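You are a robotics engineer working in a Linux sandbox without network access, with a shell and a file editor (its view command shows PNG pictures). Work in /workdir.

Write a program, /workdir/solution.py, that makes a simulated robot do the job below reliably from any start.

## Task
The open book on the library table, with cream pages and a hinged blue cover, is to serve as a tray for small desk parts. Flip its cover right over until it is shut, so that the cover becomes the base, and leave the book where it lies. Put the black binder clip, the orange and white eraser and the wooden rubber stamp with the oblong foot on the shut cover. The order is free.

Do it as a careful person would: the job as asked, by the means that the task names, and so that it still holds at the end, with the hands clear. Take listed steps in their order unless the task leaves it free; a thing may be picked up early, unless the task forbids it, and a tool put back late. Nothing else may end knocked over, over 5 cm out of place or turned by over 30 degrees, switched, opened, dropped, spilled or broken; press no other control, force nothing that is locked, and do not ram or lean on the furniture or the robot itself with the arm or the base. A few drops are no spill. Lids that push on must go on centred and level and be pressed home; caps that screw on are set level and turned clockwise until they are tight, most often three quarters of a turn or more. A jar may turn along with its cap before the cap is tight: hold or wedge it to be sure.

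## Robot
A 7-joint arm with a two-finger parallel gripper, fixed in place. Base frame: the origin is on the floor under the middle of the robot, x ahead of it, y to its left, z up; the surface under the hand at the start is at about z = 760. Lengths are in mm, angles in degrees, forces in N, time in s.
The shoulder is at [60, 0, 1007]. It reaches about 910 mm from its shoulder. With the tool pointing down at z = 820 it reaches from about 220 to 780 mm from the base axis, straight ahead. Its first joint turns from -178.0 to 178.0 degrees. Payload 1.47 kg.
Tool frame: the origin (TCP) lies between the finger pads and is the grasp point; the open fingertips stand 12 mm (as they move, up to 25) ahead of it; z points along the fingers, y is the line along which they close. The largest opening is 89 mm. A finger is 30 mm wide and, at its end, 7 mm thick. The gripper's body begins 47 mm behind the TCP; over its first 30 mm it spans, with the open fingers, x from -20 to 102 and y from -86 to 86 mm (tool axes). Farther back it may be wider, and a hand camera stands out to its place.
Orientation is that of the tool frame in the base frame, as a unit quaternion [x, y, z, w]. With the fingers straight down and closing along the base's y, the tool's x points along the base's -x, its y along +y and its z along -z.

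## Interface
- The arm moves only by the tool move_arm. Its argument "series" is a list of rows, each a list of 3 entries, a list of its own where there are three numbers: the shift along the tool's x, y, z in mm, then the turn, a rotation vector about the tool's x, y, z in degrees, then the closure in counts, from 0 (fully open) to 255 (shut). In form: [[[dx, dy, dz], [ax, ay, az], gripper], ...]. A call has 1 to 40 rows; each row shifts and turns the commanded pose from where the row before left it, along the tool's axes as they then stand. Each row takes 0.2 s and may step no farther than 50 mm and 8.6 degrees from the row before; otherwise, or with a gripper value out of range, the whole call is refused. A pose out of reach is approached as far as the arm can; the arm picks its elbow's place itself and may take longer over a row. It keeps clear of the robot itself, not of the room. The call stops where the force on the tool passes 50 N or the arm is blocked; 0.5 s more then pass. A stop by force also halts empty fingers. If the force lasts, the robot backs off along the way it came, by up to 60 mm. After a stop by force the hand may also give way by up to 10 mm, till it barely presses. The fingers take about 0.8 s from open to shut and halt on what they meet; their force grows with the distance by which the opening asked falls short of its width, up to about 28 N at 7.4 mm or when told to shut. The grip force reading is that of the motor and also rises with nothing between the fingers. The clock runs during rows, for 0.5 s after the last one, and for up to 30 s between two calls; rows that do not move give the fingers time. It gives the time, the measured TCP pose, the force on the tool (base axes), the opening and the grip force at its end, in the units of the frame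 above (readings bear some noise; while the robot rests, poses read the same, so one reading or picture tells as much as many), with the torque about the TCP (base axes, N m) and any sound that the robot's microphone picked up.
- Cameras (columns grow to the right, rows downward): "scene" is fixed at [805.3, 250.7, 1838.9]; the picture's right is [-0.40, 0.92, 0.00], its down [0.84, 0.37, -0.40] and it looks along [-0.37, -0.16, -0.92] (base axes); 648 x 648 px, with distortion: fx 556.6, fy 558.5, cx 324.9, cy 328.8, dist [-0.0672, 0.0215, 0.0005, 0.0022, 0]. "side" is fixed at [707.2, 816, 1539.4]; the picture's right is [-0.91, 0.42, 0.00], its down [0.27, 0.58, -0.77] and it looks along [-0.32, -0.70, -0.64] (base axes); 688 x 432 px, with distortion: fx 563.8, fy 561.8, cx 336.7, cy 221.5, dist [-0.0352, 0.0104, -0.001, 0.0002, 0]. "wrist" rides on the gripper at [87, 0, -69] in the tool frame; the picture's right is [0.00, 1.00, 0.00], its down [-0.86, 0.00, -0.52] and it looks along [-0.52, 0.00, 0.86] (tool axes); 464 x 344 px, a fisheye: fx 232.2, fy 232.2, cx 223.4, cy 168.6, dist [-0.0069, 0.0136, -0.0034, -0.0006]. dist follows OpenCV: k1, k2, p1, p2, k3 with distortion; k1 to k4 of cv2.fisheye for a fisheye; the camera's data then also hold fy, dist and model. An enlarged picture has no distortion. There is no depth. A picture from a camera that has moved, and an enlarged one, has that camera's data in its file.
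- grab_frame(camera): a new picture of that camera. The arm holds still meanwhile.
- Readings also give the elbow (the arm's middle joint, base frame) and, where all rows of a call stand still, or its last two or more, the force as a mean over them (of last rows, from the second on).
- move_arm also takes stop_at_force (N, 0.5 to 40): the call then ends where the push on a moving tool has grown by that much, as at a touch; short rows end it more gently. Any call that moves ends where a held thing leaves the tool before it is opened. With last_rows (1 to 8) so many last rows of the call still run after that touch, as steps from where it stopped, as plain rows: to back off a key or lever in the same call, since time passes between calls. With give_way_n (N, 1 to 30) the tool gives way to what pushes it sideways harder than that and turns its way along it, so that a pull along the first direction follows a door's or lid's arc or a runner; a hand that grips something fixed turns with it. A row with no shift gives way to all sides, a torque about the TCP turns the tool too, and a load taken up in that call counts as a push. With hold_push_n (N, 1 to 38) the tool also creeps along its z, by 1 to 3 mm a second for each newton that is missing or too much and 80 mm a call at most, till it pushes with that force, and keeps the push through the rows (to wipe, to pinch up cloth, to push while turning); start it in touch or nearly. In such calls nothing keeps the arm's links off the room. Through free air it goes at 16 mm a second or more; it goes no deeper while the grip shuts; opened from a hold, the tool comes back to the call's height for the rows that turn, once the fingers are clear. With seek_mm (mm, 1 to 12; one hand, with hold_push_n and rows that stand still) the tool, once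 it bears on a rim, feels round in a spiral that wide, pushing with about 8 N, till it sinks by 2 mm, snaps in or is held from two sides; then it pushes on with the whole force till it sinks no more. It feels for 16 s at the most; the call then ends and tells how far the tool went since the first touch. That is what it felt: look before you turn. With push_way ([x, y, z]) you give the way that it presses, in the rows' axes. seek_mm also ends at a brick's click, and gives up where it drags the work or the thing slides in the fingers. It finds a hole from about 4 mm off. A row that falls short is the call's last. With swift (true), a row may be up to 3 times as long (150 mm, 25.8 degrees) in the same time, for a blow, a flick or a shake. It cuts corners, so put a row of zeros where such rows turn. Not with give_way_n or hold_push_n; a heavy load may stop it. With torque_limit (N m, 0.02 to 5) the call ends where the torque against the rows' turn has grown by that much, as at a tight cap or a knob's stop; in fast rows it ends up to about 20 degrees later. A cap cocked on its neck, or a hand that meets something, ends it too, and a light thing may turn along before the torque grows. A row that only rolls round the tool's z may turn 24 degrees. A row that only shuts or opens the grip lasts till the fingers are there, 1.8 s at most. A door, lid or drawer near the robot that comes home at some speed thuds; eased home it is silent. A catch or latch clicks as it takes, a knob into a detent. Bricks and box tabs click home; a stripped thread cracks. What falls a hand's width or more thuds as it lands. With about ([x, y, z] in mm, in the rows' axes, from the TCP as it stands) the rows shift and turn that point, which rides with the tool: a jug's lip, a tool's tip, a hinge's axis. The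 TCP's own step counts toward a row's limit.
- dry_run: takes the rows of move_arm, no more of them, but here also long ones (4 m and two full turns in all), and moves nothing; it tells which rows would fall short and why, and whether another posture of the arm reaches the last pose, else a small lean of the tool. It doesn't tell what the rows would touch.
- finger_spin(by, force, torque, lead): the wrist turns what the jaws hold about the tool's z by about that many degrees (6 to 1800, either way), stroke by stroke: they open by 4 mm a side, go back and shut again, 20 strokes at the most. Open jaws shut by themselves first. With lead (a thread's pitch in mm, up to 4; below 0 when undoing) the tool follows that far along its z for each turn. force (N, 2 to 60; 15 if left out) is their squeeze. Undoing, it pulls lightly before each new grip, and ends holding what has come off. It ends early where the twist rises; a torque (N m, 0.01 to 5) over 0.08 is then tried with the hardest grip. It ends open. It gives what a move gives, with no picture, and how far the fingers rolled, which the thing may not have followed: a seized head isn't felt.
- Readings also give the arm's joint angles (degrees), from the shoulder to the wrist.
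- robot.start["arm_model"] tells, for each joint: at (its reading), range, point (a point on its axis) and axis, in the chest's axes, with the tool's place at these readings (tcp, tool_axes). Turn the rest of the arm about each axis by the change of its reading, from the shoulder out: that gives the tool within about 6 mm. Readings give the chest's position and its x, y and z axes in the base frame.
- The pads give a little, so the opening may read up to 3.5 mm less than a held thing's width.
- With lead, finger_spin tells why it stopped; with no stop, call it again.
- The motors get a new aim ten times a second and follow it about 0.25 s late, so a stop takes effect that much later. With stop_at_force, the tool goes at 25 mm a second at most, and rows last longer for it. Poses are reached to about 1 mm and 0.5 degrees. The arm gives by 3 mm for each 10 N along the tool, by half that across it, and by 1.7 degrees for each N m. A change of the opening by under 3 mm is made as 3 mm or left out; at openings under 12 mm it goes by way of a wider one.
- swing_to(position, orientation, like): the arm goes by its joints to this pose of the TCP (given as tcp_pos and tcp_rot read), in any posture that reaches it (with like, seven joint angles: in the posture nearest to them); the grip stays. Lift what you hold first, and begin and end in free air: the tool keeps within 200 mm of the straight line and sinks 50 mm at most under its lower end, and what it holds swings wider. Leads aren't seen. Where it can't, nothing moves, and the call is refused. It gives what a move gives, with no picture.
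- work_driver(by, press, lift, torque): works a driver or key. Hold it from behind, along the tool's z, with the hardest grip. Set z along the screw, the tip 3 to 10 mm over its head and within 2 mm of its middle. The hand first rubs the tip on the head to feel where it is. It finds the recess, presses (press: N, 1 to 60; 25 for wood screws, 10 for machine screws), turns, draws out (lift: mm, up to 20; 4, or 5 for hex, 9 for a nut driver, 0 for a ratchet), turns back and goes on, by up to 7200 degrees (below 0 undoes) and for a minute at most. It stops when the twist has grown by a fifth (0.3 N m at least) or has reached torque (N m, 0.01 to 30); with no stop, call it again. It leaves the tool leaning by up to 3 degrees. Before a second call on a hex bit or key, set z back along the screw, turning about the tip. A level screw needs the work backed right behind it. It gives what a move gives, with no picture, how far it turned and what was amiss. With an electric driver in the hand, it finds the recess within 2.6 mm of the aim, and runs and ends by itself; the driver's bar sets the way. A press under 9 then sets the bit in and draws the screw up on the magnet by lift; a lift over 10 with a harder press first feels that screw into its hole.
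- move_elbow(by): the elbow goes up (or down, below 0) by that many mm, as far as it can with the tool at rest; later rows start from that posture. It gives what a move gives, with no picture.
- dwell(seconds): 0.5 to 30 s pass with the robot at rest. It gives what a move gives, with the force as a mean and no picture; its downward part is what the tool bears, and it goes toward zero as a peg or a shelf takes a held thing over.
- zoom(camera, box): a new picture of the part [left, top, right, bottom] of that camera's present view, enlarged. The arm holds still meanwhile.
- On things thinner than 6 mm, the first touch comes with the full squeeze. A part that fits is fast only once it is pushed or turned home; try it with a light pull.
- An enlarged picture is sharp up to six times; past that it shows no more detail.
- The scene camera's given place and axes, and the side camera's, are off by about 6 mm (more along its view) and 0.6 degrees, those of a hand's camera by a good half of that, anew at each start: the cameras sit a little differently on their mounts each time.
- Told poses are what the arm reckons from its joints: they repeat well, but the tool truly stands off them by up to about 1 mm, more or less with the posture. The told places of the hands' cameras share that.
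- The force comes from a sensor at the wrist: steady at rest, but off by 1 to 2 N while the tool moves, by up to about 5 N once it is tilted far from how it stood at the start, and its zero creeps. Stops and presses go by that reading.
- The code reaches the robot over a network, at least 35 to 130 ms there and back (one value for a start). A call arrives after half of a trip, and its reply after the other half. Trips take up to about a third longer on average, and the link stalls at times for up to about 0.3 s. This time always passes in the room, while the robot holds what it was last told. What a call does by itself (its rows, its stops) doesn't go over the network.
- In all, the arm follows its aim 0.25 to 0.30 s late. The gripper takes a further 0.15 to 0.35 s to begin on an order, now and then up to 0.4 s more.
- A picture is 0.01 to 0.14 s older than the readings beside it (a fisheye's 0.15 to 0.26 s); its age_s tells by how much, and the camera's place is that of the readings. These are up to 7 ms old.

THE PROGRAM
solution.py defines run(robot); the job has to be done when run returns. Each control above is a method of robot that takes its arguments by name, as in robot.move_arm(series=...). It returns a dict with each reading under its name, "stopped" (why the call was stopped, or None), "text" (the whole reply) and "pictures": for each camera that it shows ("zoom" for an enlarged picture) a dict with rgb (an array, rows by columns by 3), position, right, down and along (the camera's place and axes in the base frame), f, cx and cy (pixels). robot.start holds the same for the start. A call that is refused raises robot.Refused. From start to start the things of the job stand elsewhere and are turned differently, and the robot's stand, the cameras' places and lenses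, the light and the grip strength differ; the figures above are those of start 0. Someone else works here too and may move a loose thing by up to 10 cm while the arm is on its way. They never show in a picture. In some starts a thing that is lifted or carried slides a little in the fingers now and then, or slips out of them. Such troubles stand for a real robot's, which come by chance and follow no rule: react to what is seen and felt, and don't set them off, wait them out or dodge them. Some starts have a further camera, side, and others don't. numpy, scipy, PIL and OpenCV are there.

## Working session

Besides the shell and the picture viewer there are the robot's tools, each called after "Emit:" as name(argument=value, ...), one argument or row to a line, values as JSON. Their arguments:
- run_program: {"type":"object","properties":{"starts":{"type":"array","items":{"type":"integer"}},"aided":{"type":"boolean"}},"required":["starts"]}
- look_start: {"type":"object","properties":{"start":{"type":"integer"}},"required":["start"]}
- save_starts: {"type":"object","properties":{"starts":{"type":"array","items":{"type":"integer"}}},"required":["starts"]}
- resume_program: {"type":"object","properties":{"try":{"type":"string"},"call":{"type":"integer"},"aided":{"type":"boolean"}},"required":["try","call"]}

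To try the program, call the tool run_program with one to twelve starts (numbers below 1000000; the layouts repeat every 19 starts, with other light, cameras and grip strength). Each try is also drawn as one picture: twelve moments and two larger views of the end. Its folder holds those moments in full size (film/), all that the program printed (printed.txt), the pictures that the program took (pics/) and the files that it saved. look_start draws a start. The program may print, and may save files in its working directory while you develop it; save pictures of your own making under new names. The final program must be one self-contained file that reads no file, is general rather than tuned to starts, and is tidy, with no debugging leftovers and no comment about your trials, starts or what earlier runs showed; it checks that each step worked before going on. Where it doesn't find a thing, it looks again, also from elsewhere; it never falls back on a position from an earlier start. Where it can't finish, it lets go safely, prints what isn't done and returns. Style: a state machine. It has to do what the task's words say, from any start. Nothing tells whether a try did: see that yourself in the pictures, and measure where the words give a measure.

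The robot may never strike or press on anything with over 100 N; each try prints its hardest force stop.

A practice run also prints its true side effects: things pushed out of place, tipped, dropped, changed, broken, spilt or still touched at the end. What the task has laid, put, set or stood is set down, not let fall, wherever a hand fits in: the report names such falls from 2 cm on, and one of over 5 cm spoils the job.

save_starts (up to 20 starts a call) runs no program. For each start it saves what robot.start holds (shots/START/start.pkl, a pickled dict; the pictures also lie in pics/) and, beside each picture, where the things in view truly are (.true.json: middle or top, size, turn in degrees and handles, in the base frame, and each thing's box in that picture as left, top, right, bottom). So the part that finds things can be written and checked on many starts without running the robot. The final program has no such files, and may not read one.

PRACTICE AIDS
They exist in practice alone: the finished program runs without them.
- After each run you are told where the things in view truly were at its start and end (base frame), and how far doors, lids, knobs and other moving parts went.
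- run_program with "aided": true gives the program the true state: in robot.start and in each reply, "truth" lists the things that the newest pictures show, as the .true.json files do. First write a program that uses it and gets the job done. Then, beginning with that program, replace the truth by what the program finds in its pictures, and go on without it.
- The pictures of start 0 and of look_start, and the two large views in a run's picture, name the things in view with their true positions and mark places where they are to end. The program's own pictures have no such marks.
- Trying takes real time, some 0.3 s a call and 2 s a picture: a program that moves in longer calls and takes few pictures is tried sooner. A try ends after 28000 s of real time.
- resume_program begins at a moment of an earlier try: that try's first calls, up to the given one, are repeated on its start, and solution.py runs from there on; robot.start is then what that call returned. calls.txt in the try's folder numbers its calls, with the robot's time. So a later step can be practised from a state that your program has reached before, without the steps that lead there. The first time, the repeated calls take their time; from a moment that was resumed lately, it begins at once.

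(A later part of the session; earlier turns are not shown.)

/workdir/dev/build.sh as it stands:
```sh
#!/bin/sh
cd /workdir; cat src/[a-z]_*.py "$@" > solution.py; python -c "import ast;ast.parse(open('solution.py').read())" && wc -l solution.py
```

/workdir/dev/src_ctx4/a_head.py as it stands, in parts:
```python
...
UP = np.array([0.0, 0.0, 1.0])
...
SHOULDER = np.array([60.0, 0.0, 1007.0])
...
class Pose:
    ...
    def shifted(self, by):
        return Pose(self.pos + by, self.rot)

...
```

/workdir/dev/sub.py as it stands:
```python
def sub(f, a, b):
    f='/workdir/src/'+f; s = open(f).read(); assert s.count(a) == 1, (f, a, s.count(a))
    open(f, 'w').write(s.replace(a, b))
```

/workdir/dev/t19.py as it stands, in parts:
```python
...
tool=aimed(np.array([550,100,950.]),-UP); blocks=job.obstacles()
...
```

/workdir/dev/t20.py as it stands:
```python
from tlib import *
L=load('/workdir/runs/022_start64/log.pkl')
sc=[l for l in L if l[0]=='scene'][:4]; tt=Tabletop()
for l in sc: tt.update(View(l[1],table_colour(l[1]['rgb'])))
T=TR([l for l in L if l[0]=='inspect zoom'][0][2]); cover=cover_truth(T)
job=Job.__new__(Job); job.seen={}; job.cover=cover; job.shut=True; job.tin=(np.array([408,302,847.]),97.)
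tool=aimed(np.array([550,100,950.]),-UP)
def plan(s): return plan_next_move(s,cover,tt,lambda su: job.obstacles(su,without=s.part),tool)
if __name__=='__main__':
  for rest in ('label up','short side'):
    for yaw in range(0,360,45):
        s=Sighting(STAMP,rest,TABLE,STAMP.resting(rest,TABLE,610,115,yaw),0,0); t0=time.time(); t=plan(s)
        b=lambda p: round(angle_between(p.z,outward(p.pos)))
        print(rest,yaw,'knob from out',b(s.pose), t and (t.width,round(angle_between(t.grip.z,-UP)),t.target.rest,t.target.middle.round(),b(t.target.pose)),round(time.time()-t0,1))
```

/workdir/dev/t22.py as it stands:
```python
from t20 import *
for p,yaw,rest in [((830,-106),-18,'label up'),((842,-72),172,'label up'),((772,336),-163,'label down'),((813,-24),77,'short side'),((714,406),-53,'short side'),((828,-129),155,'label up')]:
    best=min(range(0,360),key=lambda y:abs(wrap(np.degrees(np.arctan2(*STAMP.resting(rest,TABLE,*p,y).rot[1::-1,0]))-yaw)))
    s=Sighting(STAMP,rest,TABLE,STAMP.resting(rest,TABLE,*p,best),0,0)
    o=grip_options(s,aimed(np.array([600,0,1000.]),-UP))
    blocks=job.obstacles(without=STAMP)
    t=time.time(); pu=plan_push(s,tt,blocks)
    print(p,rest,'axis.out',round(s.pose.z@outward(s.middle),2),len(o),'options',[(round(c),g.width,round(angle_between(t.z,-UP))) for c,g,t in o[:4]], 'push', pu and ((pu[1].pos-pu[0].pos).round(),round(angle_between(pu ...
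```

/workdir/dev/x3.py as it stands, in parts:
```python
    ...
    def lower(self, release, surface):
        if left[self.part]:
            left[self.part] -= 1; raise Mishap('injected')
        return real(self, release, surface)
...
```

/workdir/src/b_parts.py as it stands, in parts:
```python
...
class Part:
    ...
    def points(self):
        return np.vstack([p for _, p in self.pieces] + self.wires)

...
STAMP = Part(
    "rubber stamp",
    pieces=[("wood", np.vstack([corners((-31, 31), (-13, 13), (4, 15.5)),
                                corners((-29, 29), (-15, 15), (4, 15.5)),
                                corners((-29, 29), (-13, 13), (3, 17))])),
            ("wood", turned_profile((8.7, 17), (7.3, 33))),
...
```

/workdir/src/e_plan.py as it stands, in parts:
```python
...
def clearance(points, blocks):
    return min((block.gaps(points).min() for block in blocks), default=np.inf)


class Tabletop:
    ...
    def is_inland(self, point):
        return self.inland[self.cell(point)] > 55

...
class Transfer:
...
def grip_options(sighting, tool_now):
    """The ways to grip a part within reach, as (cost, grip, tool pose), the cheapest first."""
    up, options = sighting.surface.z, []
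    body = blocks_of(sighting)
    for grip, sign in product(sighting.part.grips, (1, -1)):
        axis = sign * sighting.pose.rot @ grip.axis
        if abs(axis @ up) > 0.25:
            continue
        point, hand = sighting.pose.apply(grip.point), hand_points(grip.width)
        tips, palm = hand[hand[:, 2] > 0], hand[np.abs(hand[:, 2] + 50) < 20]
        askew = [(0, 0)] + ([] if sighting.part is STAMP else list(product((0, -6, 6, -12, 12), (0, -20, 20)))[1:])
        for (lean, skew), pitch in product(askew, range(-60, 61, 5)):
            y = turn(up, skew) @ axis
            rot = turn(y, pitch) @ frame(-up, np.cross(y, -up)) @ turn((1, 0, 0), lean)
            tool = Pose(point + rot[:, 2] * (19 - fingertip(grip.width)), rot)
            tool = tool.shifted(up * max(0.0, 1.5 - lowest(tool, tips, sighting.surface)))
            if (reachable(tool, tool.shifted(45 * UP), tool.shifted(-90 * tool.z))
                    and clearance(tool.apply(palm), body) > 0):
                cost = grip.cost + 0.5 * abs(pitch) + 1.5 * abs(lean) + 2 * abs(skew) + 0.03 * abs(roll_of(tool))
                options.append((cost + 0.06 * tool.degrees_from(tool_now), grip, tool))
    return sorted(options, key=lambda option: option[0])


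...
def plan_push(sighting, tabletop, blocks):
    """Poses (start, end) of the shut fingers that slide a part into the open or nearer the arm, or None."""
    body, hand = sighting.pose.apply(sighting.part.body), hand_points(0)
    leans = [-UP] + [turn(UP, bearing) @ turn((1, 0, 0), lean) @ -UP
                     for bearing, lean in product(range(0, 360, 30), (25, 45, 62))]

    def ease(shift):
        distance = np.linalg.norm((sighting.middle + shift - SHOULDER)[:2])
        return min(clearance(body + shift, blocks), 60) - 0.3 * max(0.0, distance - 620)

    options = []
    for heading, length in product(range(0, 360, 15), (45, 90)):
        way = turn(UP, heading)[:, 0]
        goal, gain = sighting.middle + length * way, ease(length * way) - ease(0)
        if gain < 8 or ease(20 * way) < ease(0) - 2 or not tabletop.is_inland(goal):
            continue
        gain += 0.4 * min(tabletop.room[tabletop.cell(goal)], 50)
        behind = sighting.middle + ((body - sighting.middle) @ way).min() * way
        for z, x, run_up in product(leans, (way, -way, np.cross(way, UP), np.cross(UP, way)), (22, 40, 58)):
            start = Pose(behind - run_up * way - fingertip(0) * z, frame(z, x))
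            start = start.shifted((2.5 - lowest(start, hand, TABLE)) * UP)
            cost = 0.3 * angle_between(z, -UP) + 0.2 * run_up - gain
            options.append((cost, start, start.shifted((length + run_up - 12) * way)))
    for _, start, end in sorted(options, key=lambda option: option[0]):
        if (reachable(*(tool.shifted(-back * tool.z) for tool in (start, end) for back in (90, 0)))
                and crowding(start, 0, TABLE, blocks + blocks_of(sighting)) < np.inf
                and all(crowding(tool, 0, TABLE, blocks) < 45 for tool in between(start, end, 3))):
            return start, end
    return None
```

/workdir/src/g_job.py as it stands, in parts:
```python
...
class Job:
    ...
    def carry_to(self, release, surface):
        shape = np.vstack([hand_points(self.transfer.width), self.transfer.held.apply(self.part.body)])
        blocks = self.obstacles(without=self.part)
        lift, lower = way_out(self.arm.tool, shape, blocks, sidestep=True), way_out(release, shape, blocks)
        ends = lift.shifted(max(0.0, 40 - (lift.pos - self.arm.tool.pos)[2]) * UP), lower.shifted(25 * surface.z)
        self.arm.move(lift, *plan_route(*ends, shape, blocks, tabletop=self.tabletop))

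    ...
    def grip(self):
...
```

```bash
cd /workdir/dev && cat sub.py t19.py x2.py && cat tr.sh
```

```text
def sub(f, a, b):
    f='/workdir/src/'+f; s = open(f).read(); assert s.count(a) == 1, (f, a, s.count(a))
    open(f, 'w').write(s.replace(a, b))
from tlib import *
# planner coverage + route safety: random rests/places on the table near the tin
rng=np.random.default_rng(int(sys.argv[1])); N=int(sys.argv[2]); GAP=float(sys.argv[3])
L=load('/workdir/runs/022_start64/log.pkl')
sc=[l for l in L if l[0]=='scene'][:4]; tt=Tabletop()
for l in sc: tt.update(View(l[1],table_colour(l[1]['rgb'])))
T=TR([l for l in L if l[0]=='inspect zoom'][0][2]); cover=cover_truth(T)
job=Job.__new__(Job); job.seen={}; job.cover=cover; job.shut=True; job.tin=(np.array([408,302,847.]),97.)
tool=aimed(np.array([550,100,950.]),-UP); blocks=job.obstacles()
def plan(s): return plan_next_move(s,cover,tt,lambda su: job.obstacles(su,without=s.part),tool)
def worst(route,shape):
    return min(clearance(t.apply(shape),blocks) for a,b in zip(route,route[1:]) for t in between(a,b,int(np.linalg.norm(a.pos-b.pos)/5+a.degrees_from(b)/2)+1))
class A: pass
res=Counter(); W=[]; TT=[]
for n in range(N):
    part=PARTS[n%3]; rest=rng.choice({ERASER:['upright']*2+['left side'],CLIP:['upright']*2+['back'],STAMP:['upright','label up','label down','short side']}[part])
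    while True:
        a=np.radians(rng.uniform(-75,25)); r=rng.uniform(100,200); p=job.tin[0]+r*np.array([np.cos(a),np.sin(a),0])
        pose=part.resting(rest,TABLE,p[0],p[1],rng.uniform(0,360)); g=clearance(pose.apply(part.body),blocks)
        if 0<g<GAP: break
    s=Sighting(part,rest,TABLE,pose,0,0); t0=time.time(); t=plan(s); kind='grip'
    if t:
        job.arm=A(); job.arm.tool=t.grip; job.transfer=t; job.part=part; out=[]; job.arm.move=lambda *r: out.extend(r); job.tabletop=tt
        job.carry_to(t.release,t.target.surface); shape=np.vstack([hand_points(t.width),t.held.apply(part.body)])
        w=worst([t.grip]+out,hand_points(t.width)); w2=worst(out[1:],shape); r=plan_route(tool,t.hover,hand_points(t.opening),blocks,35.); w3=worst([tool]+r,hand_points(t.opening))
        W.append((round(w),round(w2),round(w3),round(max(map(overreach,out+r)))))
    else:
        kind='push' if plan_push(s,tt,blocks) else 'NONE'
    TT.append(time.time()-t0); res[part.name[:4],kind]+=1
    if kind=='NONE': print(part.name,rest,s.middle.round(),round(g),round(yaw_of(s)))
print(sorted(res.items())); W=np.array(W); print('worst',np.sort(W[:,:3],0)[:5].T.tolist(),'over',np.sort(W[:,3])[-4:],'time',np.percentile(TT,[50,90,100]).round(1))


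# experiment: let each part go at a random moment of its first carry, to exercise the recovery
def experiment(job):
    rng = np.random.default_rng(int(abs(job.arm.tool.pos.sum() * 10)) + SEED)
    done = set(); spy = job.robot; real_move = spy.__getattr__('move_arm')
    def move_arm(series, **k):
        if spy.tag.startswith('carry') and job.part not in done and len(series) > 4:
            done.add(job.part)
            j = len(series) - int(rng.integers(3, 9)) if LATE else int(rng.integers(3, len(series) - 2))
            rows = [[a, b, c if i < j - 1 else int(max(0, 255 * (1 - (job.transfer.width + 22) / 89)))] for i, (a, b, c) in enumerate(series[:j + 3])]
            rep = dict(real_move(series=rows, **k)); rep['stopped'] = 'the held thing left the tool'
            job.arm.reading = rep
            p = job.arm.tool @ job.transfer.held
            spy.__getattr__('dwell')(seconds=1.5); spy.__getattr__('grab_frame')(camera='scene'); t = TRUTH.get(job.part.name)
            msg = f"drop {job.part.name[:6]} row {j}/{len(series)} at {np.round(p.pos).tolist()} yaw {round(np.degrees(np.arctan2(p.rot[1,0],p.rot[0,0])))} -> {t['centre']} yaw {t['yaw'] + (90 if job.part is CLIP else 0)} tilt {t['tilt']}"
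            print(msg); say('   ' + msg)
            return rep
        return real_move(series=series, **k)
    spy.move_arm = move_arm
    job.run()
SEED = 1
LATE = False
#!/bin/sh
# compact trace: tr.sh RUN [start pattern] [lines]
sed -E 's/F \[[^]]*\]//; s/q \[[^]]*\]//; s/; the commanded pose.*//; s/changed by as much as was asked//' /workdir/runs/$1/lines.txt | grep -vE "cpu|move_arm 1 |mount|fit_cover" | awk "/${2:-.}/{f=1} f" | head -${3:-60} | cut -c1-200
```

```bash
cd /workdir/dev && ./build.sh && time python t19.py 1 45 80 2>&1 | tail -30
```

```text
1669 solution.py
binder clip upright [535. 321. 768.] 5 77
eraser upright [529. 306. 766.] 0 -61
rubber stamp label down [570. 351. 776.] 39 -180
[(('bind', 'NONE'), 1), (('bind', 'grip'), 14), (('eras', 'NONE'), 1), (('eras', 'grip'), 13), (('eras', 'push'), 1), (('rubb', 'NONE'), 1), (('rubb', 'grip'), 11), (('rubb', 'push'), 3)]
worst [[5, 5, 5, 6, 7], [10, 11, 13, 13, 14], [19, 22, 27, 31, 31]] over [ 0 15 20 27] time [0.6 1.5 5.2]
real	0m44.297s
user	0m44.089s
sys	0m0.113s
```

```bash
cd /workdir/dev && python - <<'E'
from sub import sub
sub('g_job.py', """        ends = lift.shifted(max(0.0, 40 - (lift.pos - self.arm.tool.pos)[2]) * UP), lower.shifted(25 * surface.z)
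""", """        rise = max(40.0, 0.75 * self.part.points[:, 2].max()) - (lift.pos - self.arm.tool.pos)[2]
        ends = lift.shifted(max(0.0, rise) * UP), lower.shifted(25 * surface.z)
""")
sub('e_plan.py', """        askew = [(0, 0)] + ([] if sighting.part is STAMP else list(product((0, -6, 6, -12, 12), (0, -20, 20)))[1:])
""", """        leans = (0, -6, 6, -12, 12) if grip.width < 40 else (0,)
        askew = [(0, 0)] if sighting.part is STAMP else list(product(leans, (0, -20, 20)))
""")
sub('e_plan.py', """        distance = np.linalg.norm((sighting.middle + shift - SHOULDER)[:2])
        return min(clearance(body + shift, blocks), 60) - 0.3 * max(0.0, distance - 620)
""", """        distance = np.linalg.norm((sighting.middle + shift - SHOULDER)[:2])
        room = [min(clearance(body + shift + height * UP, blocks), 60) for height in (0, 85)]
        return np.mean(room) - 0.3 * max(0.0, distance - 620)
""")
sub('e_plan.py', """        if gain < 8 or ease(20 * way) < ease(0) - 2 or not tabletop.is_inland(goal):
""", """        wedges = clearance(body + 20 * way, blocks) < min(clearance(body, blocks) - 2, 20)
        if gain < 6 or wedges or not tabletop.is_inland(goal):
""")
E
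./build.sh; (python t19.py 1 45 80 > /tmp/a1.txt 2>&1 &  python t19.py 2 60 80 > /tmp/a2.txt 2>&1; wait); cat /tmp/a1.txt /tmp/a2.txt
```

```text
1673 solution.py
binder clip upright [535. 321. 768.] 5 77
eraser upright [529. 306. 766.] 0 -61
[(('bind', 'NONE'), 1), (('bind', 'grip'), 14), (('eras', 'NONE'), 1), (('eras', 'grip'), 13), (('eras', 'push'), 1), (('rubb', 'grip'), 11), (('rubb', 'push'), 4)]
worst [[2, 2, 5, 6, 7], [10, 11, 13, 13, 14], [19, 22, 27, 31, 31]] over [ 0 14 19 27] time [0.5 1.5 4.2]
eraser left side [548. 346. 771.] 26 -110
binder clip upright [521. 275. 768.] 2 93
[(('bind', 'NONE'), 1), (('bind', 'grip'), 16), (('bind', 'push'), 3), (('eras', 'NONE'), 1), (('eras', 'grip'), 18), (('eras', 'push'), 1), (('rubb', 'grip'), 17), (('rubb', 'push'), 3)]
worst [[4, 6, 6, 6, 6], [11, 11, 14, 14, 14], [15, 17, 18, 18, 20]] over [0 2 5 7] time [0.5 1.8 4.3]
```

```bash
cd /workdir/dev && sed 's/        W.append(/        if w<8: print("tight",part.name,rest,s.middle.round(),"gap",round(g),"w",round(w,1),"at grip",round(clearance(t.grip.apply(hand_points(t.width)),blocks),1),[ (np.round(o.pos-t.grip.pos).tolist(), round(clearance(o.apply(hand_points(t.width)),blocks))) for o in out[:5]])\n        W.append(/' t19.py > t26.py && python t26.py 1 45 80
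```

```text
tight rubber stamp label up [569. 364. 776.] gap 40 w 7.2 at grip 7.2 [([20.0, -75.0, 45.0], 36), ([20.0, -75.0, 58.0], 35), ([20.0, -75.0, 84.0], 34), ([39.0, -73.0, 84.0], 46), ([57.0, -76.0, 57.0], 63)]
binder clip upright [535. 321. 768.] 5 77
eraser upright [529. 306. 766.] 0 -61
tight eraser left side [488. 205. 771.] gap 16 w 1.9 at grip 1.9 [([7.0, -14.0, 42.0], 17), ([7.0, -14.0, 42.0], 17), ([7.0, -14.0, 42.0], 17), ([14.0, -13.0, 38.0], 25), ([21.0, -12.0, 43.0], 30)]
tight rubber stamp upright [560. 307. 799.] gap 6 w 4.5 at grip 4.5 [([26.0, -15.0, 3.0], 30), ([26.0, -15.0, 58.0], 24), ([26.0, -15.0, 118.0], 65), ([13.0, -6.0, 122.0], 64), ([-1.0, 2.0, 129.0], 67)]
tight binder clip back [508. 230. 785.] gap 13 w 6.1 at grip 6.1 [([8.0, -6.0, 28.0], 16), ([8.0, -6.0, 40.0], 16), ([8.0, -6.0, 40.0], 16), ([19.0, -13.0, 40.0], 28), ([30.0, -20.0, 40.0], 38)]
tight eraser upright [445. 177. 766.] gap 14 w 2.1 at grip 2.1 [([-0.0, -15.0, 26.0], 17), ([-0.0, -15.0, 40.0], 17), ([-0.0, -15.0, 154.0], 39), ([24.0, 5.0, 154.0], 27), ([43.0, 26.0, 154.0], 27)]
tight rubber stamp upright [541. 274. 799.] gap 16 w 6.6 at grip 6.6 [([30.0, 0.0, 3.0], 29), ([30.0, 0.0, 58.0], 30), ([30.0, 0.0, 127.0], 67), ([12.0, 16.0, 131.0], 63), ([-7.0, 29.0, 134.0], 64)]
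[(('bind', 'NONE'), 1), (('bind', 'grip'), 14), (('eras', 'NONE'), 1), (('eras', 'grip'), 13), (('eras', 'push'), 1), (('rubb', 'grip'), 11), (('rubb', 'push'), 4)]
worst [[2, 2, 5, 6, 7], [10, 11, 13, 13, 14], [19, 22, 27, 31, 31]] over [ 0 14 19 27] time [0.5 1.6 4.9]
```

```bash
cd /workdir/dev && (python t21.py 1 30 > /tmp/a1.txt 2>&1 &  python t22.py > /tmp/a2.txt 2>&1; wait); tail -15 /tmp/a1.txt; tail -15 /tmp/a2.txt; ./build.sh dev/hook.py dev/x2.py
```

```text
rubber stamp [ 830. -106.  760.] -18 [np.str_('label up'), 'NONE']
[(('bind', 2), 3), (('bind', 3), 4), (('eras', 2), 6), (('eras', 3), 1), (('rubb', 'FAIL'), 1), (('rubb', 2), 10), (('rubb', 3), 5)]
(830, -106) label up axis.out -0.18 0 options [] push (array([-26.,  97.,   0.]), 25) 0.7
(842, -72) label up axis.out 0.05 0 options [] push (array([-26.,  97.,   0.]), 25) 0.6
(772, 336) label down axis.out -0.14 0 options [] push (array([-71.,  71.,   0.]), 25) 0.6
(813, -24) short side axis.out 0.18 0 options [] push (array([-114.,  -31.,    0.]), 25) 0.6
(714, 406) short side axis.out 0.09 0 options [] push (array([   0., -100.,    0.]), 25) 0.6
(828, -129) label up axis.out 0.27 0 options [] push (array([-26.,  97.,   0.]), 25) 0.6
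1762 solution.py
```

Emit:
run_program(
  starts=[71,73,74,75],
  aided=true,
)

```text
start 71: the program ran to its end; ended at 391 s after 272 calls; force stops 0; side effects: binder clip tipped; stamp was dropped, not set down; rubber stamp was let fall 9 cm into its place; picture: runs/030_start71/film.png
truly, at the start (base frame, mm): book cover middle [354.0, 410.0, 883.0], turned to 185.0 degrees (shut 0.0, open 185.0); binder clip middle [520.0, 164.0, 768.0], turned 161.0 degrees; eraser middle [765.0, -8.0, 766.0], turned -90.0 degrees; rubber stamp middle [644.0, 82.0, 799.0], turned 137.0 degrees
truly, at the end (base frame, mm): book cover middle [451.0, 314.0, 882.0], turned to -0.0 degrees (shut 0.0, open 185.0); binder clip middle [412.0, 278.0, 895.0], turned 45.0 degrees; eraser middle [491.0, 357.0, 878.0], turned -45.0 degrees; rubber stamp middle [524.0, 310.0, 784.0], turned -3.0 degrees; book middle [446.0, 315.0, 869.0], turned -46.0 degrees; lid middle [408.0, 302.0, 847.0], turned -45.0 degrees; biscuit tin middle [408.0, 302.0, 802.0], turned -45.0 degrees
truly, parts that move: book cover turns from 0 (shut) to 185 (open) degrees: 185 at the start, -0 to 185 on the way, -0 at the end; left table drawer slides from 0 (shut) to 281 (open) mm: 0 at the start, 0 to 0 on the way, 0 at the end; kitchen scale tare button slides from 0 (shut) to 2 (open) mm: -0 at the start, -0 to -0 on the way, -0 at the end; kettle switch turns from 0 (shut) to 14 (open) degrees: 0 at the start, 0 to 0 on the way, 0 at the end; kettle lid turns from 0 (shut) to 82 (open) degrees: -0 at the start, -0 to -0 on the way, -0 at the end
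GRIP: the eraser was not between the fingers
drop eraser row 3/16 at [695.0, 194.0, 799.0] yaw -73 -> [723.0, 119.0, 767.0] yaw -82.0 tilt 6
CARRY: the part slipped out of the fingers
drop binder row 18/30 at [466.0, 265.0, 910.0] yaw 174 -> [794.0, 62.0, 762.0] yaw 125.0 tilt 166
CARRY: the part slipped out of the fingers
drop rubber row 8/15 at [562.0, 270.0, 891.0] yaw -45 -> [524.0, 310.0, 784.0] yaw -3.0 tilt 111
CARRY: the part slipped out of the fingers
GRIP: the rubber stamp was not between the fingers
GRIP: the rubber stamp was not between the fingers
Not done: the rubber stamp is not upright on the cover
pr fb ca sh in fp ai ai gr fp ai ai gr ca re in fp ai ai gr ca se in fp ai ai gr ca re in fp ai ai gr ca se in fp ai ai gr ca re in fp ai fp ai gr fp ai ai gr fp in

start 73: the program ran to its end; ended at 311 s after 210 calls; force stops 0; side effects: stamp was dropped, not set down; rubber stamp was let fall 12 cm into its place; picture: runs/030_start73/film.png
truly, at the start (base frame, mm): book cover middle [319.0, 375.0, 883.0], turned to 185.0 degrees (shut 0.0, open 185.0); binder clip middle [513.0, -32.0, 768.0], turned 86.0 degrees; eraser middle [602.0, -78.0, 766.0], turned 72.0 degrees; rubber stamp middle [510.0, 190.0, 799.0], turned -48.0 degrees
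truly, at the end (base frame, mm): book cover middle [416.0, 279.0, 882.0], turned to -0.0 degrees (shut 0.0, open 185.0); binder clip middle [378.0, 246.0, 901.0], turned 45.0 degrees; eraser middle [455.0, 322.0, 878.0], turned -46.0 degrees; rubber stamp middle [506.0, 220.0, 808.0], turned -23.0 degrees; book middle [411.0, 280.0, 869.0], turned -46.0 degrees; lid middle [373.0, 267.0, 847.0], turned -45.0 degrees; biscuit tin middle [373.0, 267.0, 802.0], turned -45.0 degrees
truly, parts that move: book cover turns from 0 (shut) to 185 (open) degrees: 185 at the start, -0 to 185 on the way, -0 at the end; kitchen scale tare button slides from 0 (shut) to 2 (open) mm: -0 at the start, -0 to -0 on the way, -0 at the end
GRIP: the eraser was not between the fingers
drop eraser row 25/31 at [487.0, 288.0, 885.0] yaw -35 -> [591.0, 97.0, 766.0] yaw -40.0 tilt 0
CARRY: the part slipped out of the fingers
drop binder row 4/14 at [537.0, 122.0, 856.0] yaw 159 -> [530.0, 82.0, 768.0] yaw 164.0 tilt 0
CARRY: the part slipped out of the fingers
drop rubber row 5/10 at [460.0, 258.0, 895.0] yaw 134 -> [506.0, 220.0, 808.0] yaw -23.0 tilt 26
CARRY: the part slipped out of the fingers
Not done: the rubber stamp is not upright on the cover
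pr fb ca sh in fp ai ai gr fp ai ai gr ca re in fp ai ai gr ca se in fp ai ai gr ca re in fp ai ai gr ca se in fp ai ai gr ca re in fp in

start 74: the program ran to its end; ended at 533 s after 369 calls; force stops 0; side effects: binder clip tipped; stamp on the floor; stamp was dropped, not set down; binder clip was dropped, not set down; binder clip was let fall 14 cm into its place; picture: runs/030_start74/film.png
truly, at the start (base frame, mm): book cover middle [354.0, 481.0, 883.0], turned to 185.0 degrees (shut 0.0, open 185.0); binder clip middle [522.0, 197.0, 768.0], turned -76.0 degrees; eraser middle [774.0, 34.0, 766.0], turned -78.0 degrees; rubber stamp middle [582.0, 272.0, 799.0], turned 68.0 degrees
truly, at the end (base frame, mm): book cover middle [451.0, 385.0, 882.0], turned to -0.0 degrees (shut 0.0, open 185.0); binder clip middle [518.0, 301.0, 762.0], turned 124.0 degrees; eraser middle [492.0, 422.0, 878.0], turned -46.0 degrees; rubber stamp middle [8.0, -409.0, 16.0], turned -77.0 degrees; book middle [446.0, 386.0, 869.0], turned -46.0 degrees; lid middle [408.0, 373.0, 847.0], turned -45.0 degrees; biscuit tin middle [408.0, 373.0, 802.0], turned -45.0 degrees
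truly, parts that move: book cover turns from 0 (shut) to 185 (open) degrees: 185 at the start, -0 to 185 on the way, -0 at the end; left table drawer slides from 0 (shut) to 281 (open) mm: 0 at the start, 0 to 0 on the way, 0 at the end; kitchen scale tare button slides from 0 (shut) to 2 (open) mm: -0 at the start, -0 to -0 on the way, -0 at the end; kettle switch turns from 0 (shut) to 14 (open) degrees: 0 at the start, 0 to 0 on the way, 0 at the end; middle table drawer slides from 0 (shut) to 281 (open) mm: 0 at the start, 0 to 0 on the way, 0 at the end
drop eraser row 9/21 at [637.0, 299.0, 802.0] yaw -59 -> [676.0, 245.0, 766.0] yaw -60.0 tilt 0
CARRY: the part slipped out of the fingers
drop binder row 11/18 at [481.0, 330.0, 913.0] yaw -31 -> [518.0, 301.0, 762.0] yaw 214.0 tilt 166
CARRY: the part slipped out of the fingers
GRIP: the binder clip was not between the fingers
GRIP: the binder clip was not between the fingers
GRIP: the binder clip was not between the fingers
GRIP: the binder clip was not between the fingers
GRIP: the binder clip was not between the fingers
drop rubber row 6/19 at [544.0, 322.0, 934.0] yaw -88 -> [8.0, -409.0, 16.0] yaw -77.0 tilt 89
CARRY: the part slipped out of the fingers
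GRIP: the rubber stamp was not between the fingers
Not done: the binder clip is not upright on the cover; the rubber stamp is not upright on the cover
pr fb ca sh in fp ai ai gr ca re in fp ai ai gr ca se in fp ai ai gr ca re in fp ai ai fp ai ai fp ai ai ai fp ai ai ai gr fp ai gr fp ai ai fp ai ai ai ai gr fp ai ai ai gr fp ai fp ai fp ai gr fp in fp ai ai gr ca re in fp ai fp ai gr fp in

start 75: the program ran to its end; ended at 442 s after 254 calls; force stops 0; side effects: none; picture: runs/030_start75/film.png
truly, at the start (base frame, mm): book cover middle [354.0, 410.0, 883.0], turned to 185.0 degrees (shut 0.0, open 185.0); binder clip middle [740.0, -59.0, 768.0], turned 79.0 degrees; eraser middle [584.0, 235.0, 766.0], turned -24.0 degrees; rubber stamp middle [614.0, 45.0, 799.0], turned -74.0 degrees; book middle [446.0, 316.0, 870.0], turned -45.0 degrees; lid middle [408.0, 302.0, 848.0], turned -45.0 degrees; biscuit tin middle [408.0, 302.0, 802.0], turned -45.0 degrees
truly, at the end (base frame, mm): book cover middle [451.0, 314.0, 882.0], turned to -0.0 degrees (shut 0.0, open 185.0); binder clip middle [415.0, 277.0, 901.0], turned 46.0 degrees; eraser middle [492.0, 356.0, 878.0], turned -46.0 degrees; rubber stamp middle [459.0, 327.0, 920.0], turned -55.0 degrees; book middle [447.0, 315.0, 869.0], turned -46.0 degrees; lid middle [408.0, 302.0, 847.0], turned -45.0 degrees; biscuit tin middle [408.0, 302.0, 802.0], turned -45.0 degrees
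truly, parts that move: book cover turns from 0 (shut) to 185 (open) degrees: 185 at the start, -0 to 185 on the way, -0 at the end; kitchen scale tare button slides from 0 (shut) to 2 (open) mm: -0 at the start, -0 to -0 on the way, -0 at the end; kettle switch turns from 0 (shut) to 14 (open) degrees: 0 at the start, 0 to 0 on the way, 0 at the end
drop eraser row 7/10 at [495.0, 356.0, 893.0] yaw -46 -> [584.0, 235.0, 766.0] yaw -24.0 tilt 0
CARRY: the part slipped out of the fingers
GRIP: the eraser was not between the fingers
drop binder row 8/20 at [614.0, 204.0, 801.0] yaw 146 -> [662.0, 145.0, 768.0] yaw 154.0 tilt 0
CARRY: the part slipped out of the fingers
drop rubber row 3/15 at [637.0, 175.0, 818.0] yaw 117 -> [623.0, 187.0, 782.0] yaw 102.0 tilt 108
CARRY: the part slipped out of the fingers
Done: the book is shut, with all three parts on it.
pr fb ca sh in fp ai ai gr ca re in fp ai pu fp ai ai gr ca se fp ai ai gr fp ai ai gr ca se fp ai ai gr ca se fp ai ai gr ca se fp ai ai gr ca se in fp ai ai gr ca re in fp ai ai gr ca se in fp ai ai gr ca re in fp ai ai gr ca se fp ai ai gr ca se in
```

View /workdir/runs/030_start71/film.png

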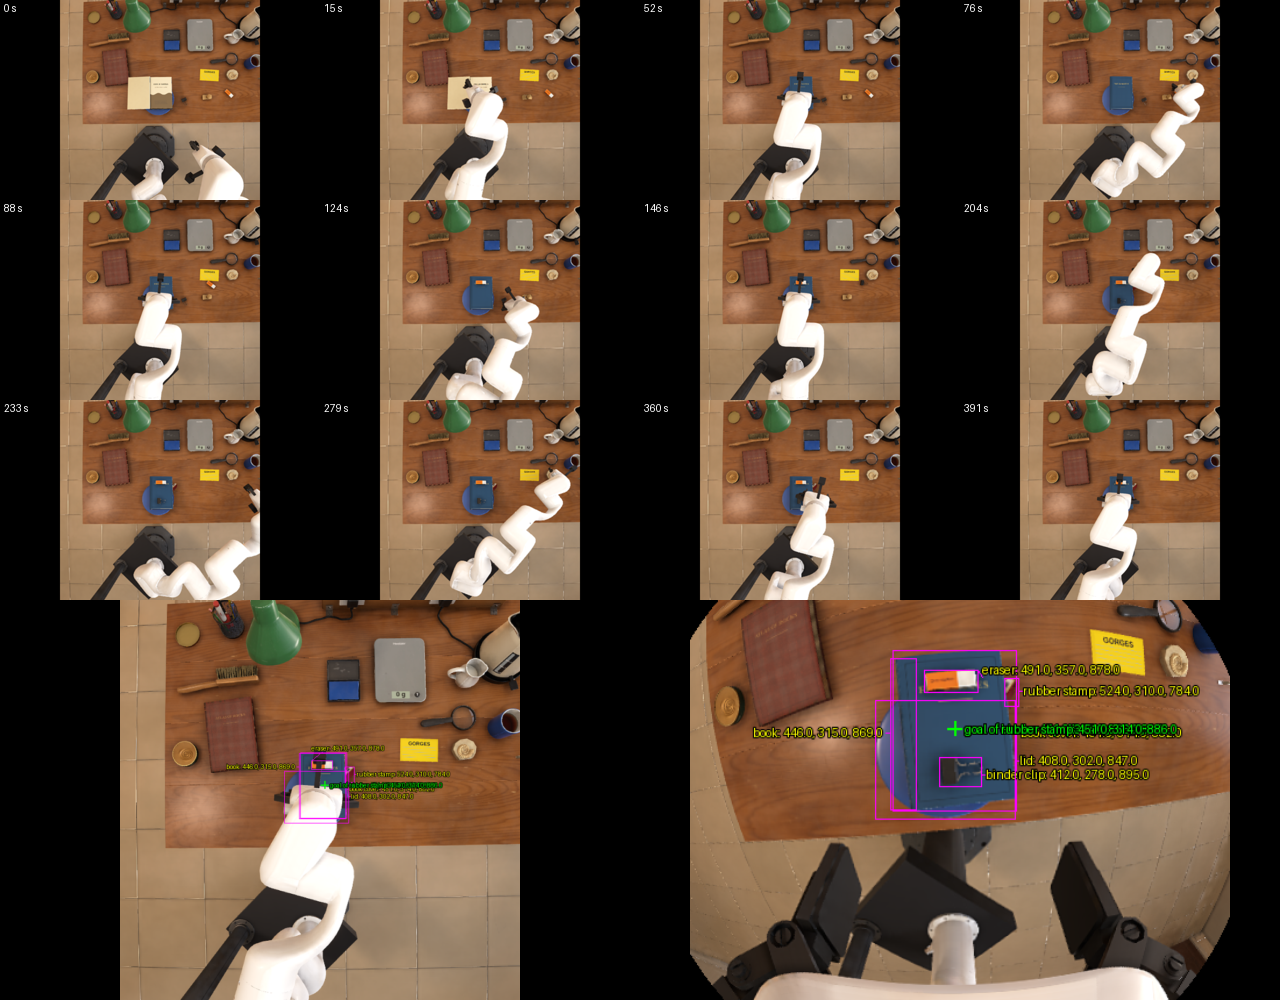

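View /workdir/runs/030_start73/film.png

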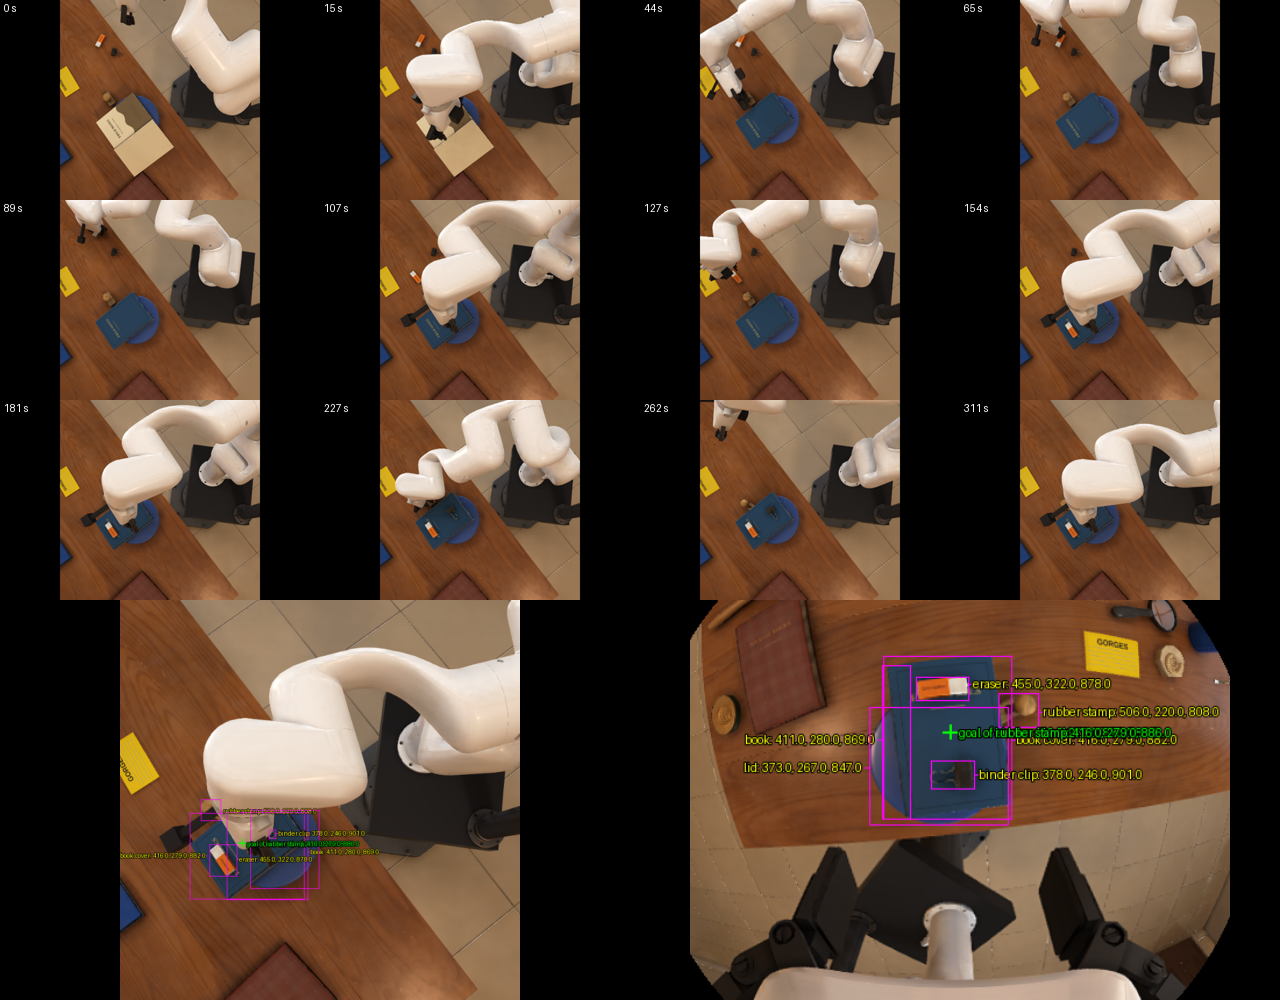

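```bash
cd /workdir; dev/tr.sh 030_start71 "drop rubber" 70; echo ------; dev/tr.sh 030_start73 "drop rubber" 50
```

```text
   drop rubber row 8/15 at [562.0, 270.0, 891.0] yaw -45 -> [524.0, 310.0, 784.0] yaw -3.0 tilt 111
>> recover rubber stamp call 134 pic 59
   call 135 move_arm 4 205.3 [576.9, 280.0, 1010.7]  w 0.0   
>> inspect call 135 pic 59
   call 136 move_arm 7 207.5 [418.5, 290.2, 1136.3]  w 0.0   
   fit eraser upright q0.90 [490.9, 358.2, 875.9] [('uprigh', 1551), ('left s', 1270), ('sleeve', 330)] ('err', [-0.1, 1.2, -2.1], 'tilt', 12)
   fit binder clip upright q0.85 [414.6, 277.6, 902.6] [('uprigh', 886), ('back', 649), ('left s', 348)] ('err', [2.6, -0.4, 7.6], 'tilt', 159)
>> find_part rubber stamp call 140 pic 62
   call 141 move_arm 10 213.2 [569.8, 70.3, 1023.7]  w 88.9   
   call 143 move_arm 3 214.5 [568.6, 69.7, 1110.6]  w 88.5   
   call 144 swing_to 0 216.1 [555.5, 68.0, 1110.4]  w 88.9   
   call 145 move_arm 9 218.5 [540.1, 150.8, 964.2]  w 88.9   
   fit rubber stamp short side q0.38 [522.8, 309.8, 782.6] [('short ', 1077), ('label ', 313), ('label ', 182)] ('err', [-1.2, -0.2, -1.4], 'tilt', 111)
   call 149 move_arm 9 222.1 [763.8, 159.6, 998.5]  w 88.9   
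   fit rubber stamp upright q0.53 [859.2, 71.2, 799.0] [('uprigh', 1209), ('short ', 644), ('label ', 542)] ('err', [335.2, -238.8, 15.0], 'tilt', 111)
   call 153 move_arm 5 225.1 [792.6, 66.5, 1023.0]  w 88.9   
   fit rubber stamp upright q0.51 [860.7, 60.0, 799.0] [('uprigh', 1560), ('short ', 866), ('label ', 664)] ('err', [336.7, -250.0, 15.0], 'tilt', 111)
   fit rubber stamp upright q0.00 [616.6, 226.4, 799.0] [('uprigh', 0), ('short ', 0), ('label ', 0)] ('err', [92.6, -83.6, 15.0], 'tilt', 111)
   call 157 move_arm 10 229.0 [543.3, 0.2, 1136.2]  w 88.9   
   call 159 move_arm 9 233.2 [779.8, -36.6, 999.1]  w 88.9   
   fit rubber stamp upright q0.71 [861.2, 51.8, 799.0] [('uprigh', 1565), ('label ', 724), ('label ', 708)] ('err', [337.2, -258.2, 15.0], 'tilt', 111)
>> aim rubber stamp call 161 pic 75
   call 163 move_arm 5 238.0 [821.3, 55.4, 908.3]  w 58.8   
   fit rubber stamp upright q0.56 [859.8, 59.9, 799.0] [('uprigh', 1599), ('short ', 838), ('label ', 704)] ('err', [335.8, -250.1, 15.0], 'tilt', 111)
   plan w 31 59 tilt 25 roll 9 61 over -8 -> upright [0.0, -0.0, 39.0]
>> find_part rubber stamp call 165 pic 77
   call 166 move_arm 5 240.3 [786.4, 46.5, 1024.0]  w 58.8   
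   fit rubber stamp upright q0.54 [861.0, 60.7, 799.0] [('uprigh', 1622), ('short ', 864), ('label ', 691)] ('err', [337.0, -249.3, 15.0], 'tilt', 111)
   fit rubber stamp upright q0.00 [618.1, 214.4, 799.0] [('uprigh', 0), ('short ', 0), ('label ', 0)] ('err', [94.1, -95.6, 15.0], 'tilt', 111)
   call 171 move_arm 10 246.2 [541.4, 149.4, 963.0]  w 88.9   
   fit rubber stamp short side q0.38 [523.7, 309.4, 782.6] [('short ', 1058), ('label ', 291), ('label ', 198)] ('err', [-0.3, -0.6, -1.4], 'tilt', 111)
   call 175 move_arm 9 250.7 [763.3, 159.3, 999.4]  w 88.9   
   fit rubber stamp upright q0.54 [859.5, 71.5, 799.0] [('uprigh', 1189), ('short ', 605), ('label ', 516)] ('err', [335.5, -238.5, 15.0], 'tilt', 111)
   call 179 move_arm 5 254.3 [791.7, 69.6, 1022.6]  w 88.9   
   fit rubber stamp upright q0.48 [860.5, 59.8, 799.0] [('uprigh', 1312), ('short ', 643), ('label ', 538)] ('err', [336.5, -250.2, 15.0], 'tilt', 111)
   fit rubber stamp upright q0.00 [622.6, 236.2, 799.0] [('uprigh', 0), ('short ', 0), ('label ', 0)] ('err', [98.6, -73.8, 15.0], 'tilt', 111)
   call 183 move_arm 10 258.9 [543.5, -0.9, 1137.5]  w 88.9   
   call 185 move_arm 10 263.5 [478.9, 241.4, 1135.6]  w 88.9   
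   call 187 move_arm 18 268.8 [480.1, -241.7, 1135.4]  w 88.9   
   call 189 move_arm 14 274.0 [782.6, -33.3, 997.8]  w 88.9   
   fit rubber stamp upright q0.70 [860.6, 52.3, 799.0] [('uprigh', 1479), ('label ', 697), ('label ', 583)] ('err', [336.6, -257.7, 15.0], 'tilt', 111)
>> aim rubber stamp call 191 pic 94
   call 193 move_arm 5 278.7 [820.6, 55.8, 907.8]  w 58.8   
   fit rubber stamp upright q0.53 [859.7, 59.8, 799.0] [('uprigh', 1608), ('short ', 870), ('label ', 712)] ('err', [335.7, -250.2, 15.0], 'tilt', 111)
   plan w 31 59 tilt 25 roll 14 61 over -7 -> upright [0.0, -0.0, 39.0]
>> grip rubber stamp call 195 pic 96
   call 196 move_arm 19 284.5 [857.3, 54.2, 826.4]  w 58.8   
   call 200 move_arm 5 289.6 [820.6, 58.0, 907.7]  w 59.1   
>> find_part rubber stamp call 200 pic 97
   call 201 move_arm 5 291.4 [786.0, 46.4, 1024.5]  w 59.1   
   fit rubber stamp upright q0.53 [861.7, 61.1, 799.0] [('uprigh', 1440), ('short ', 691), ('label ', 608)] ('err', [337.7, -248.9, 15.0], 'tilt', 111)
   fit rubber stamp upright q0.00 [610.2, 208.5, 799.0] [('uprigh', 0), ('short ', 0), ('label ', 0)] ('err', [86.2, -101.5, 15.0], 'tilt', 111)
   call 206 move_arm 10 296.7 [540.9, 150.9, 962.5]  w 88.9   
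   fit rubber stamp short side q0.38 [523.5, 309.9, 782.6] [('short ', 1052), ('label ', 271), ('label ', 205)] ('err', [-0.5, -0.1, -1.4], 'tilt', 111)
   call 210 move_arm 9 300.5 [763.4, 159.3, 996.4]  w 88.9   
   fit rubber stamp upright q0.54 [859.2, 71.3, 799.0] [('uprigh', 1208), ('short ', 634), ('label ', 540)] ('err', [335.2, -238.7, 15.0], 'tilt', 111)
   call 214 move_arm 4 303.1 [763.2, 159.1, 1109.7]  w 88.9   
   call 215 swing_to 0 304.9 [547.1, 110.6, 1109.5]  w 88.9   
   call 216 move_arm 10 307.6 [792.5, 66.3, 1022.4]  w 88.9   
   fit rubber stamp upright q0.50 [861.0, 60.2, 799.0] [('uprigh', 1537), ('short ', 851), ('label ', 643)] ('err', [337.0, -249.8, 15.0], 'tilt', 111)
   fit rubber stamp upright q0.00 [610.8, 226.3, 799.0] [('uprigh', 0), ('short ', 0), ('label ', 0)] ('err', [86.8, -83.7, 15.0], 'tilt', 111)
   call 220 move_arm 10 311.4 [542.3, -0.8, 1135.7]  w 88.9   
   call 222 move_arm 9 315.6 [778.2, -34.3, 998.5]  w 88.9   
   fit rubber stamp upright q0.73 [860.6, 56.2, 799.0] [('uprigh', 1653), ('label ', 776), ('label ', 711)] ('err', [336.6, -253.8, 15.0], 'tilt', 111)
>> aim rubber stamp call 224 pic 112
   call 226 move_arm 5 320.8 [820.2, 52.7, 908.4]  w 58.8   
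   fit rubber stamp upright q0.53 [860.0, 59.9, 799.0] [('uprigh', 1625), ('short ', 882), ('label ', 704)] ('err', [336.0, -250.1, 15.0], 'tilt', 111)
   plan w 31 59 tilt 25 roll 1 61 over -9 -> upright [0.0, -0.0, 39.0]
>> aim rubber stamp call 228 pic 114
   call 229 move_arm 2 323.4 [819.6, 61.0, 907.5]  w 58.8   
------
   drop rubber row 5/10 at [460.0, 258.0, 895.0] yaw 134 -> [506.0, 220.0, 808.0] yaw -23.0 tilt 26
>> recover rubber stamp call 147 pic 63
   call 148 move_arm 4 234.3 [475.8, 265.5, 1016.4]  w 0.0   
>> inspect call 148 pic 63
   call 149 move_arm 12 237.3 [384.1, 255.0, 1130.9]  w 0.0   
   fit eraser upright q0.92 [456.2, 323.3, 871.6] [('uprigh', 1606), ('left s', 1264), ('sleeve', 349)] ('err', [1.2, 1.3, -6.4], 'tilt', 12)
   fit binder clip upright q0.93 [378.8, 246.5, 896.9] [('uprigh', 992), ('back', 641), ('left s', 404)] ('err', [0.8, 0.5, -4.1], 'tilt', 12)
   fit rubber stamp upright q0.45 [491.8, 240.8, 906.9] [('uprigh', 180), ('short ', -26), ('label ', -418)] ('err', [-14.2, 20.8, 98.9], 'tilt', 26)
>> find_part rubber stamp call 153 pic 66
   call 154 move_arm 5 242.9 [442.8, 160.2, 1023.4]  w 88.8   
   fit rubber stamp upright q0.57 [500.8, 225.3, 799.0] [('uprigh', 1712), ('short ', 1275), ('label ', 1113)] ('err', [-5.2, 5.3, -9.0], 'tilt', 26)
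   fit rubber stamp upright q0.56 [500.0, 225.8, 799.0] [('uprigh', 1722), ('short ', 1278), ('label ', 1126)] ('err', [-6.0, 5.8, -9.0], 'tilt', 26)
   call 158 move_arm 6 246.1 [448.2, 137.6, 964.1]  w 88.8   
   fit rubber stamp upright q0.47 [496.5, 230.3, 799.0] [('uprigh', 1716), ('label ', 1232), ('short ', 1079)] ('err', [-9.5, 10.3, -9.0], 'tilt', 26)
   fit rubber stamp upright q0.48 [496.2, 230.4, 799.0] [('uprigh', 1712), ('label ', 1218), ('short ', 1067)] ('err', [-9.8, 10.4, -9.0], 'tilt', 26)
   call 163 move_arm 5 250.0 [448.6, 139.0, 1110.2]  w 88.8   
   call 164 swing_to 0 251.6 [448.3, 139.5, 1110.0]  w 88.8   
   call 165 move_arm 6 253.4 [404.8, 264.4, 1003.2]  w 88.8   
   fit rubber stamp upright q0.50 [519.0, 210.9, 799.0] [('uprigh', 520), ('short ', 135), ('label ', -126)] ('err', [13.0, -9.1, -9.0], 'tilt', 26)
   call 169 move_arm 4 256.5 [434.9, 195.7, 1024.3]  w 88.8   
   fit rubber stamp upright q0.55 [503.1, 222.0, 799.0] [('uprigh', 1742), ('short ', 1359), ('label ', 1199)] ('err', [-2.9, 2.0, -9.0], 'tilt', 26)
   fit rubber stamp upright q0.55 [503.3, 221.9, 799.0] [('uprigh', 1705), ('short ', 1321), ('label ', 1171)] ('err', [-2.7, 1.9, -9.0], 'tilt', 26)
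   call 173 move_arm 5 259.3 [479.1, 112.5, 1003.0]  w 88.8   
   fit rubber stamp upright q0.48 [496.0, 231.3, 799.0] [('uprigh', 1679), ('label ', 1098), ('short ', 943)] ('err', [-10.0, 11.3, -9.0], 'tilt', 26)
   call 176 move_arm 6 261.8 [543.6, 0.9, 1136.3]  w 88.8   
   call 178 move_arm 12 265.9 [391.7, 277.6, 1003.2]  w 88.8   
   fit rubber stamp upright q0.44 [518.8, 212.1, 799.0] [('uprigh', 193), ('short ', -33), ('label ', -246)] ('err', [12.8, -7.9, -9.0], 'tilt', 26)
   call 181 move_arm 5 268.2 [479.4, 241.8, 1135.5]  w 88.8   
   call 183 move_arm 5 270.5 [437.4, 188.2, 1024.4]  w 88.8   
   fit rubber stamp upright q0.57 [502.5, 223.5, 799.0] [('uprigh', 1741), ('short ', 1319), ('label ', 1158)] ('err', [-3.5, 3.5, -9.0], 'tilt', 26)
   fit rubber stamp upright q0.58 [502.1, 223.3, 799.0] [('uprigh', 1737), ('short ', 1308), ('label ', 1143)] ('err', [-3.9, 3.3, -9.0], 'tilt', 26)
   call 187 move_arm 5 273.4 [479.3, 105.9, 1003.6]  w 88.8   
   fit rubber stamp upright q0.47 [495.7, 231.8, 799.0] [('uprigh', 1686), ('label ', 1171), ('short ', 938)] ('err', [-10.3, 11.8, -9.0], 'tilt', 26)
   call 190 move_arm 4 275.6 [479.2, 105.0, 1109.2]  w 88.8   
   call 191 swing_to 0 276.9 [479.1, 104.8, 1109.4]  w 88.8   
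   call 192 move_arm 13 280.1 [480.4, -241.3, 1135.7]  w 88.8   
   call 194 move_arm 19 285.4 [405.2, 290.7, 979.0]  w 88.8   
   fit rubber stamp upright q0.40 [516.9, 214.0, 799.0] [('uprigh', 132), ('short ', 76), ('label ', -54)] ('err', [10.9, -6.0, -9.0], 'tilt', 26)
   call 197 move_arm 5 287.8 [405.1, 290.6, 1109.2]  w 88.8   
   call 198 swing_to 0 289.2 [405.1, 290.3, 1109.3]  w 88.8   
   call 199 move_arm 5 290.8 [447.4, 205.7, 1001.2]  w 88.8   
   fit rubber stamp upright q0.55 [503.8, 221.5, 799.0] [('uprigh', 1699), ('short ', 1291), ('label ', 1156)] ('err', [-2.2, 1.5, -9.0], 'tilt', 26)
   fit rubber stamp upright q0.56 [503.6, 220.8, 799.0] [('uprigh', 1692), ('short ', 1286), ('label ', 1144)] ('err', [-2.4, 0.8, -9.0], 'tilt', 26)
   call 203 move_arm 10 294.7 [301.1, 419.1, 1134.3]  w 88.8   
   call 205 move_arm 29 301.9 [302.8, -419.5, 1133.0]  w 88.8   
>> inspect call 206 pic 98
   call 207 swing_to 0 304.5 [302.4, -419.6, 1133.1]  w 88.8   
   call 208 move_arm 24 310.7 [385.1, 253.9, 1133.3]  w 88.8   
   fit eraser upright q0.91 [456.5, 323.0, 872.5] [('uprigh', 1575), ('left s', 1249), ('sleeve', 334)] ('err', [1.5, 1.0, -5.5], 'tilt', 12)
   fit binder clip upright q0.94 [379.0, 246.7, 897.8] [('uprigh', 1005), ('back', 642), ('left s', 400)] ('err', [1.0, 0.7, -3.2], 'tilt', 12)
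```

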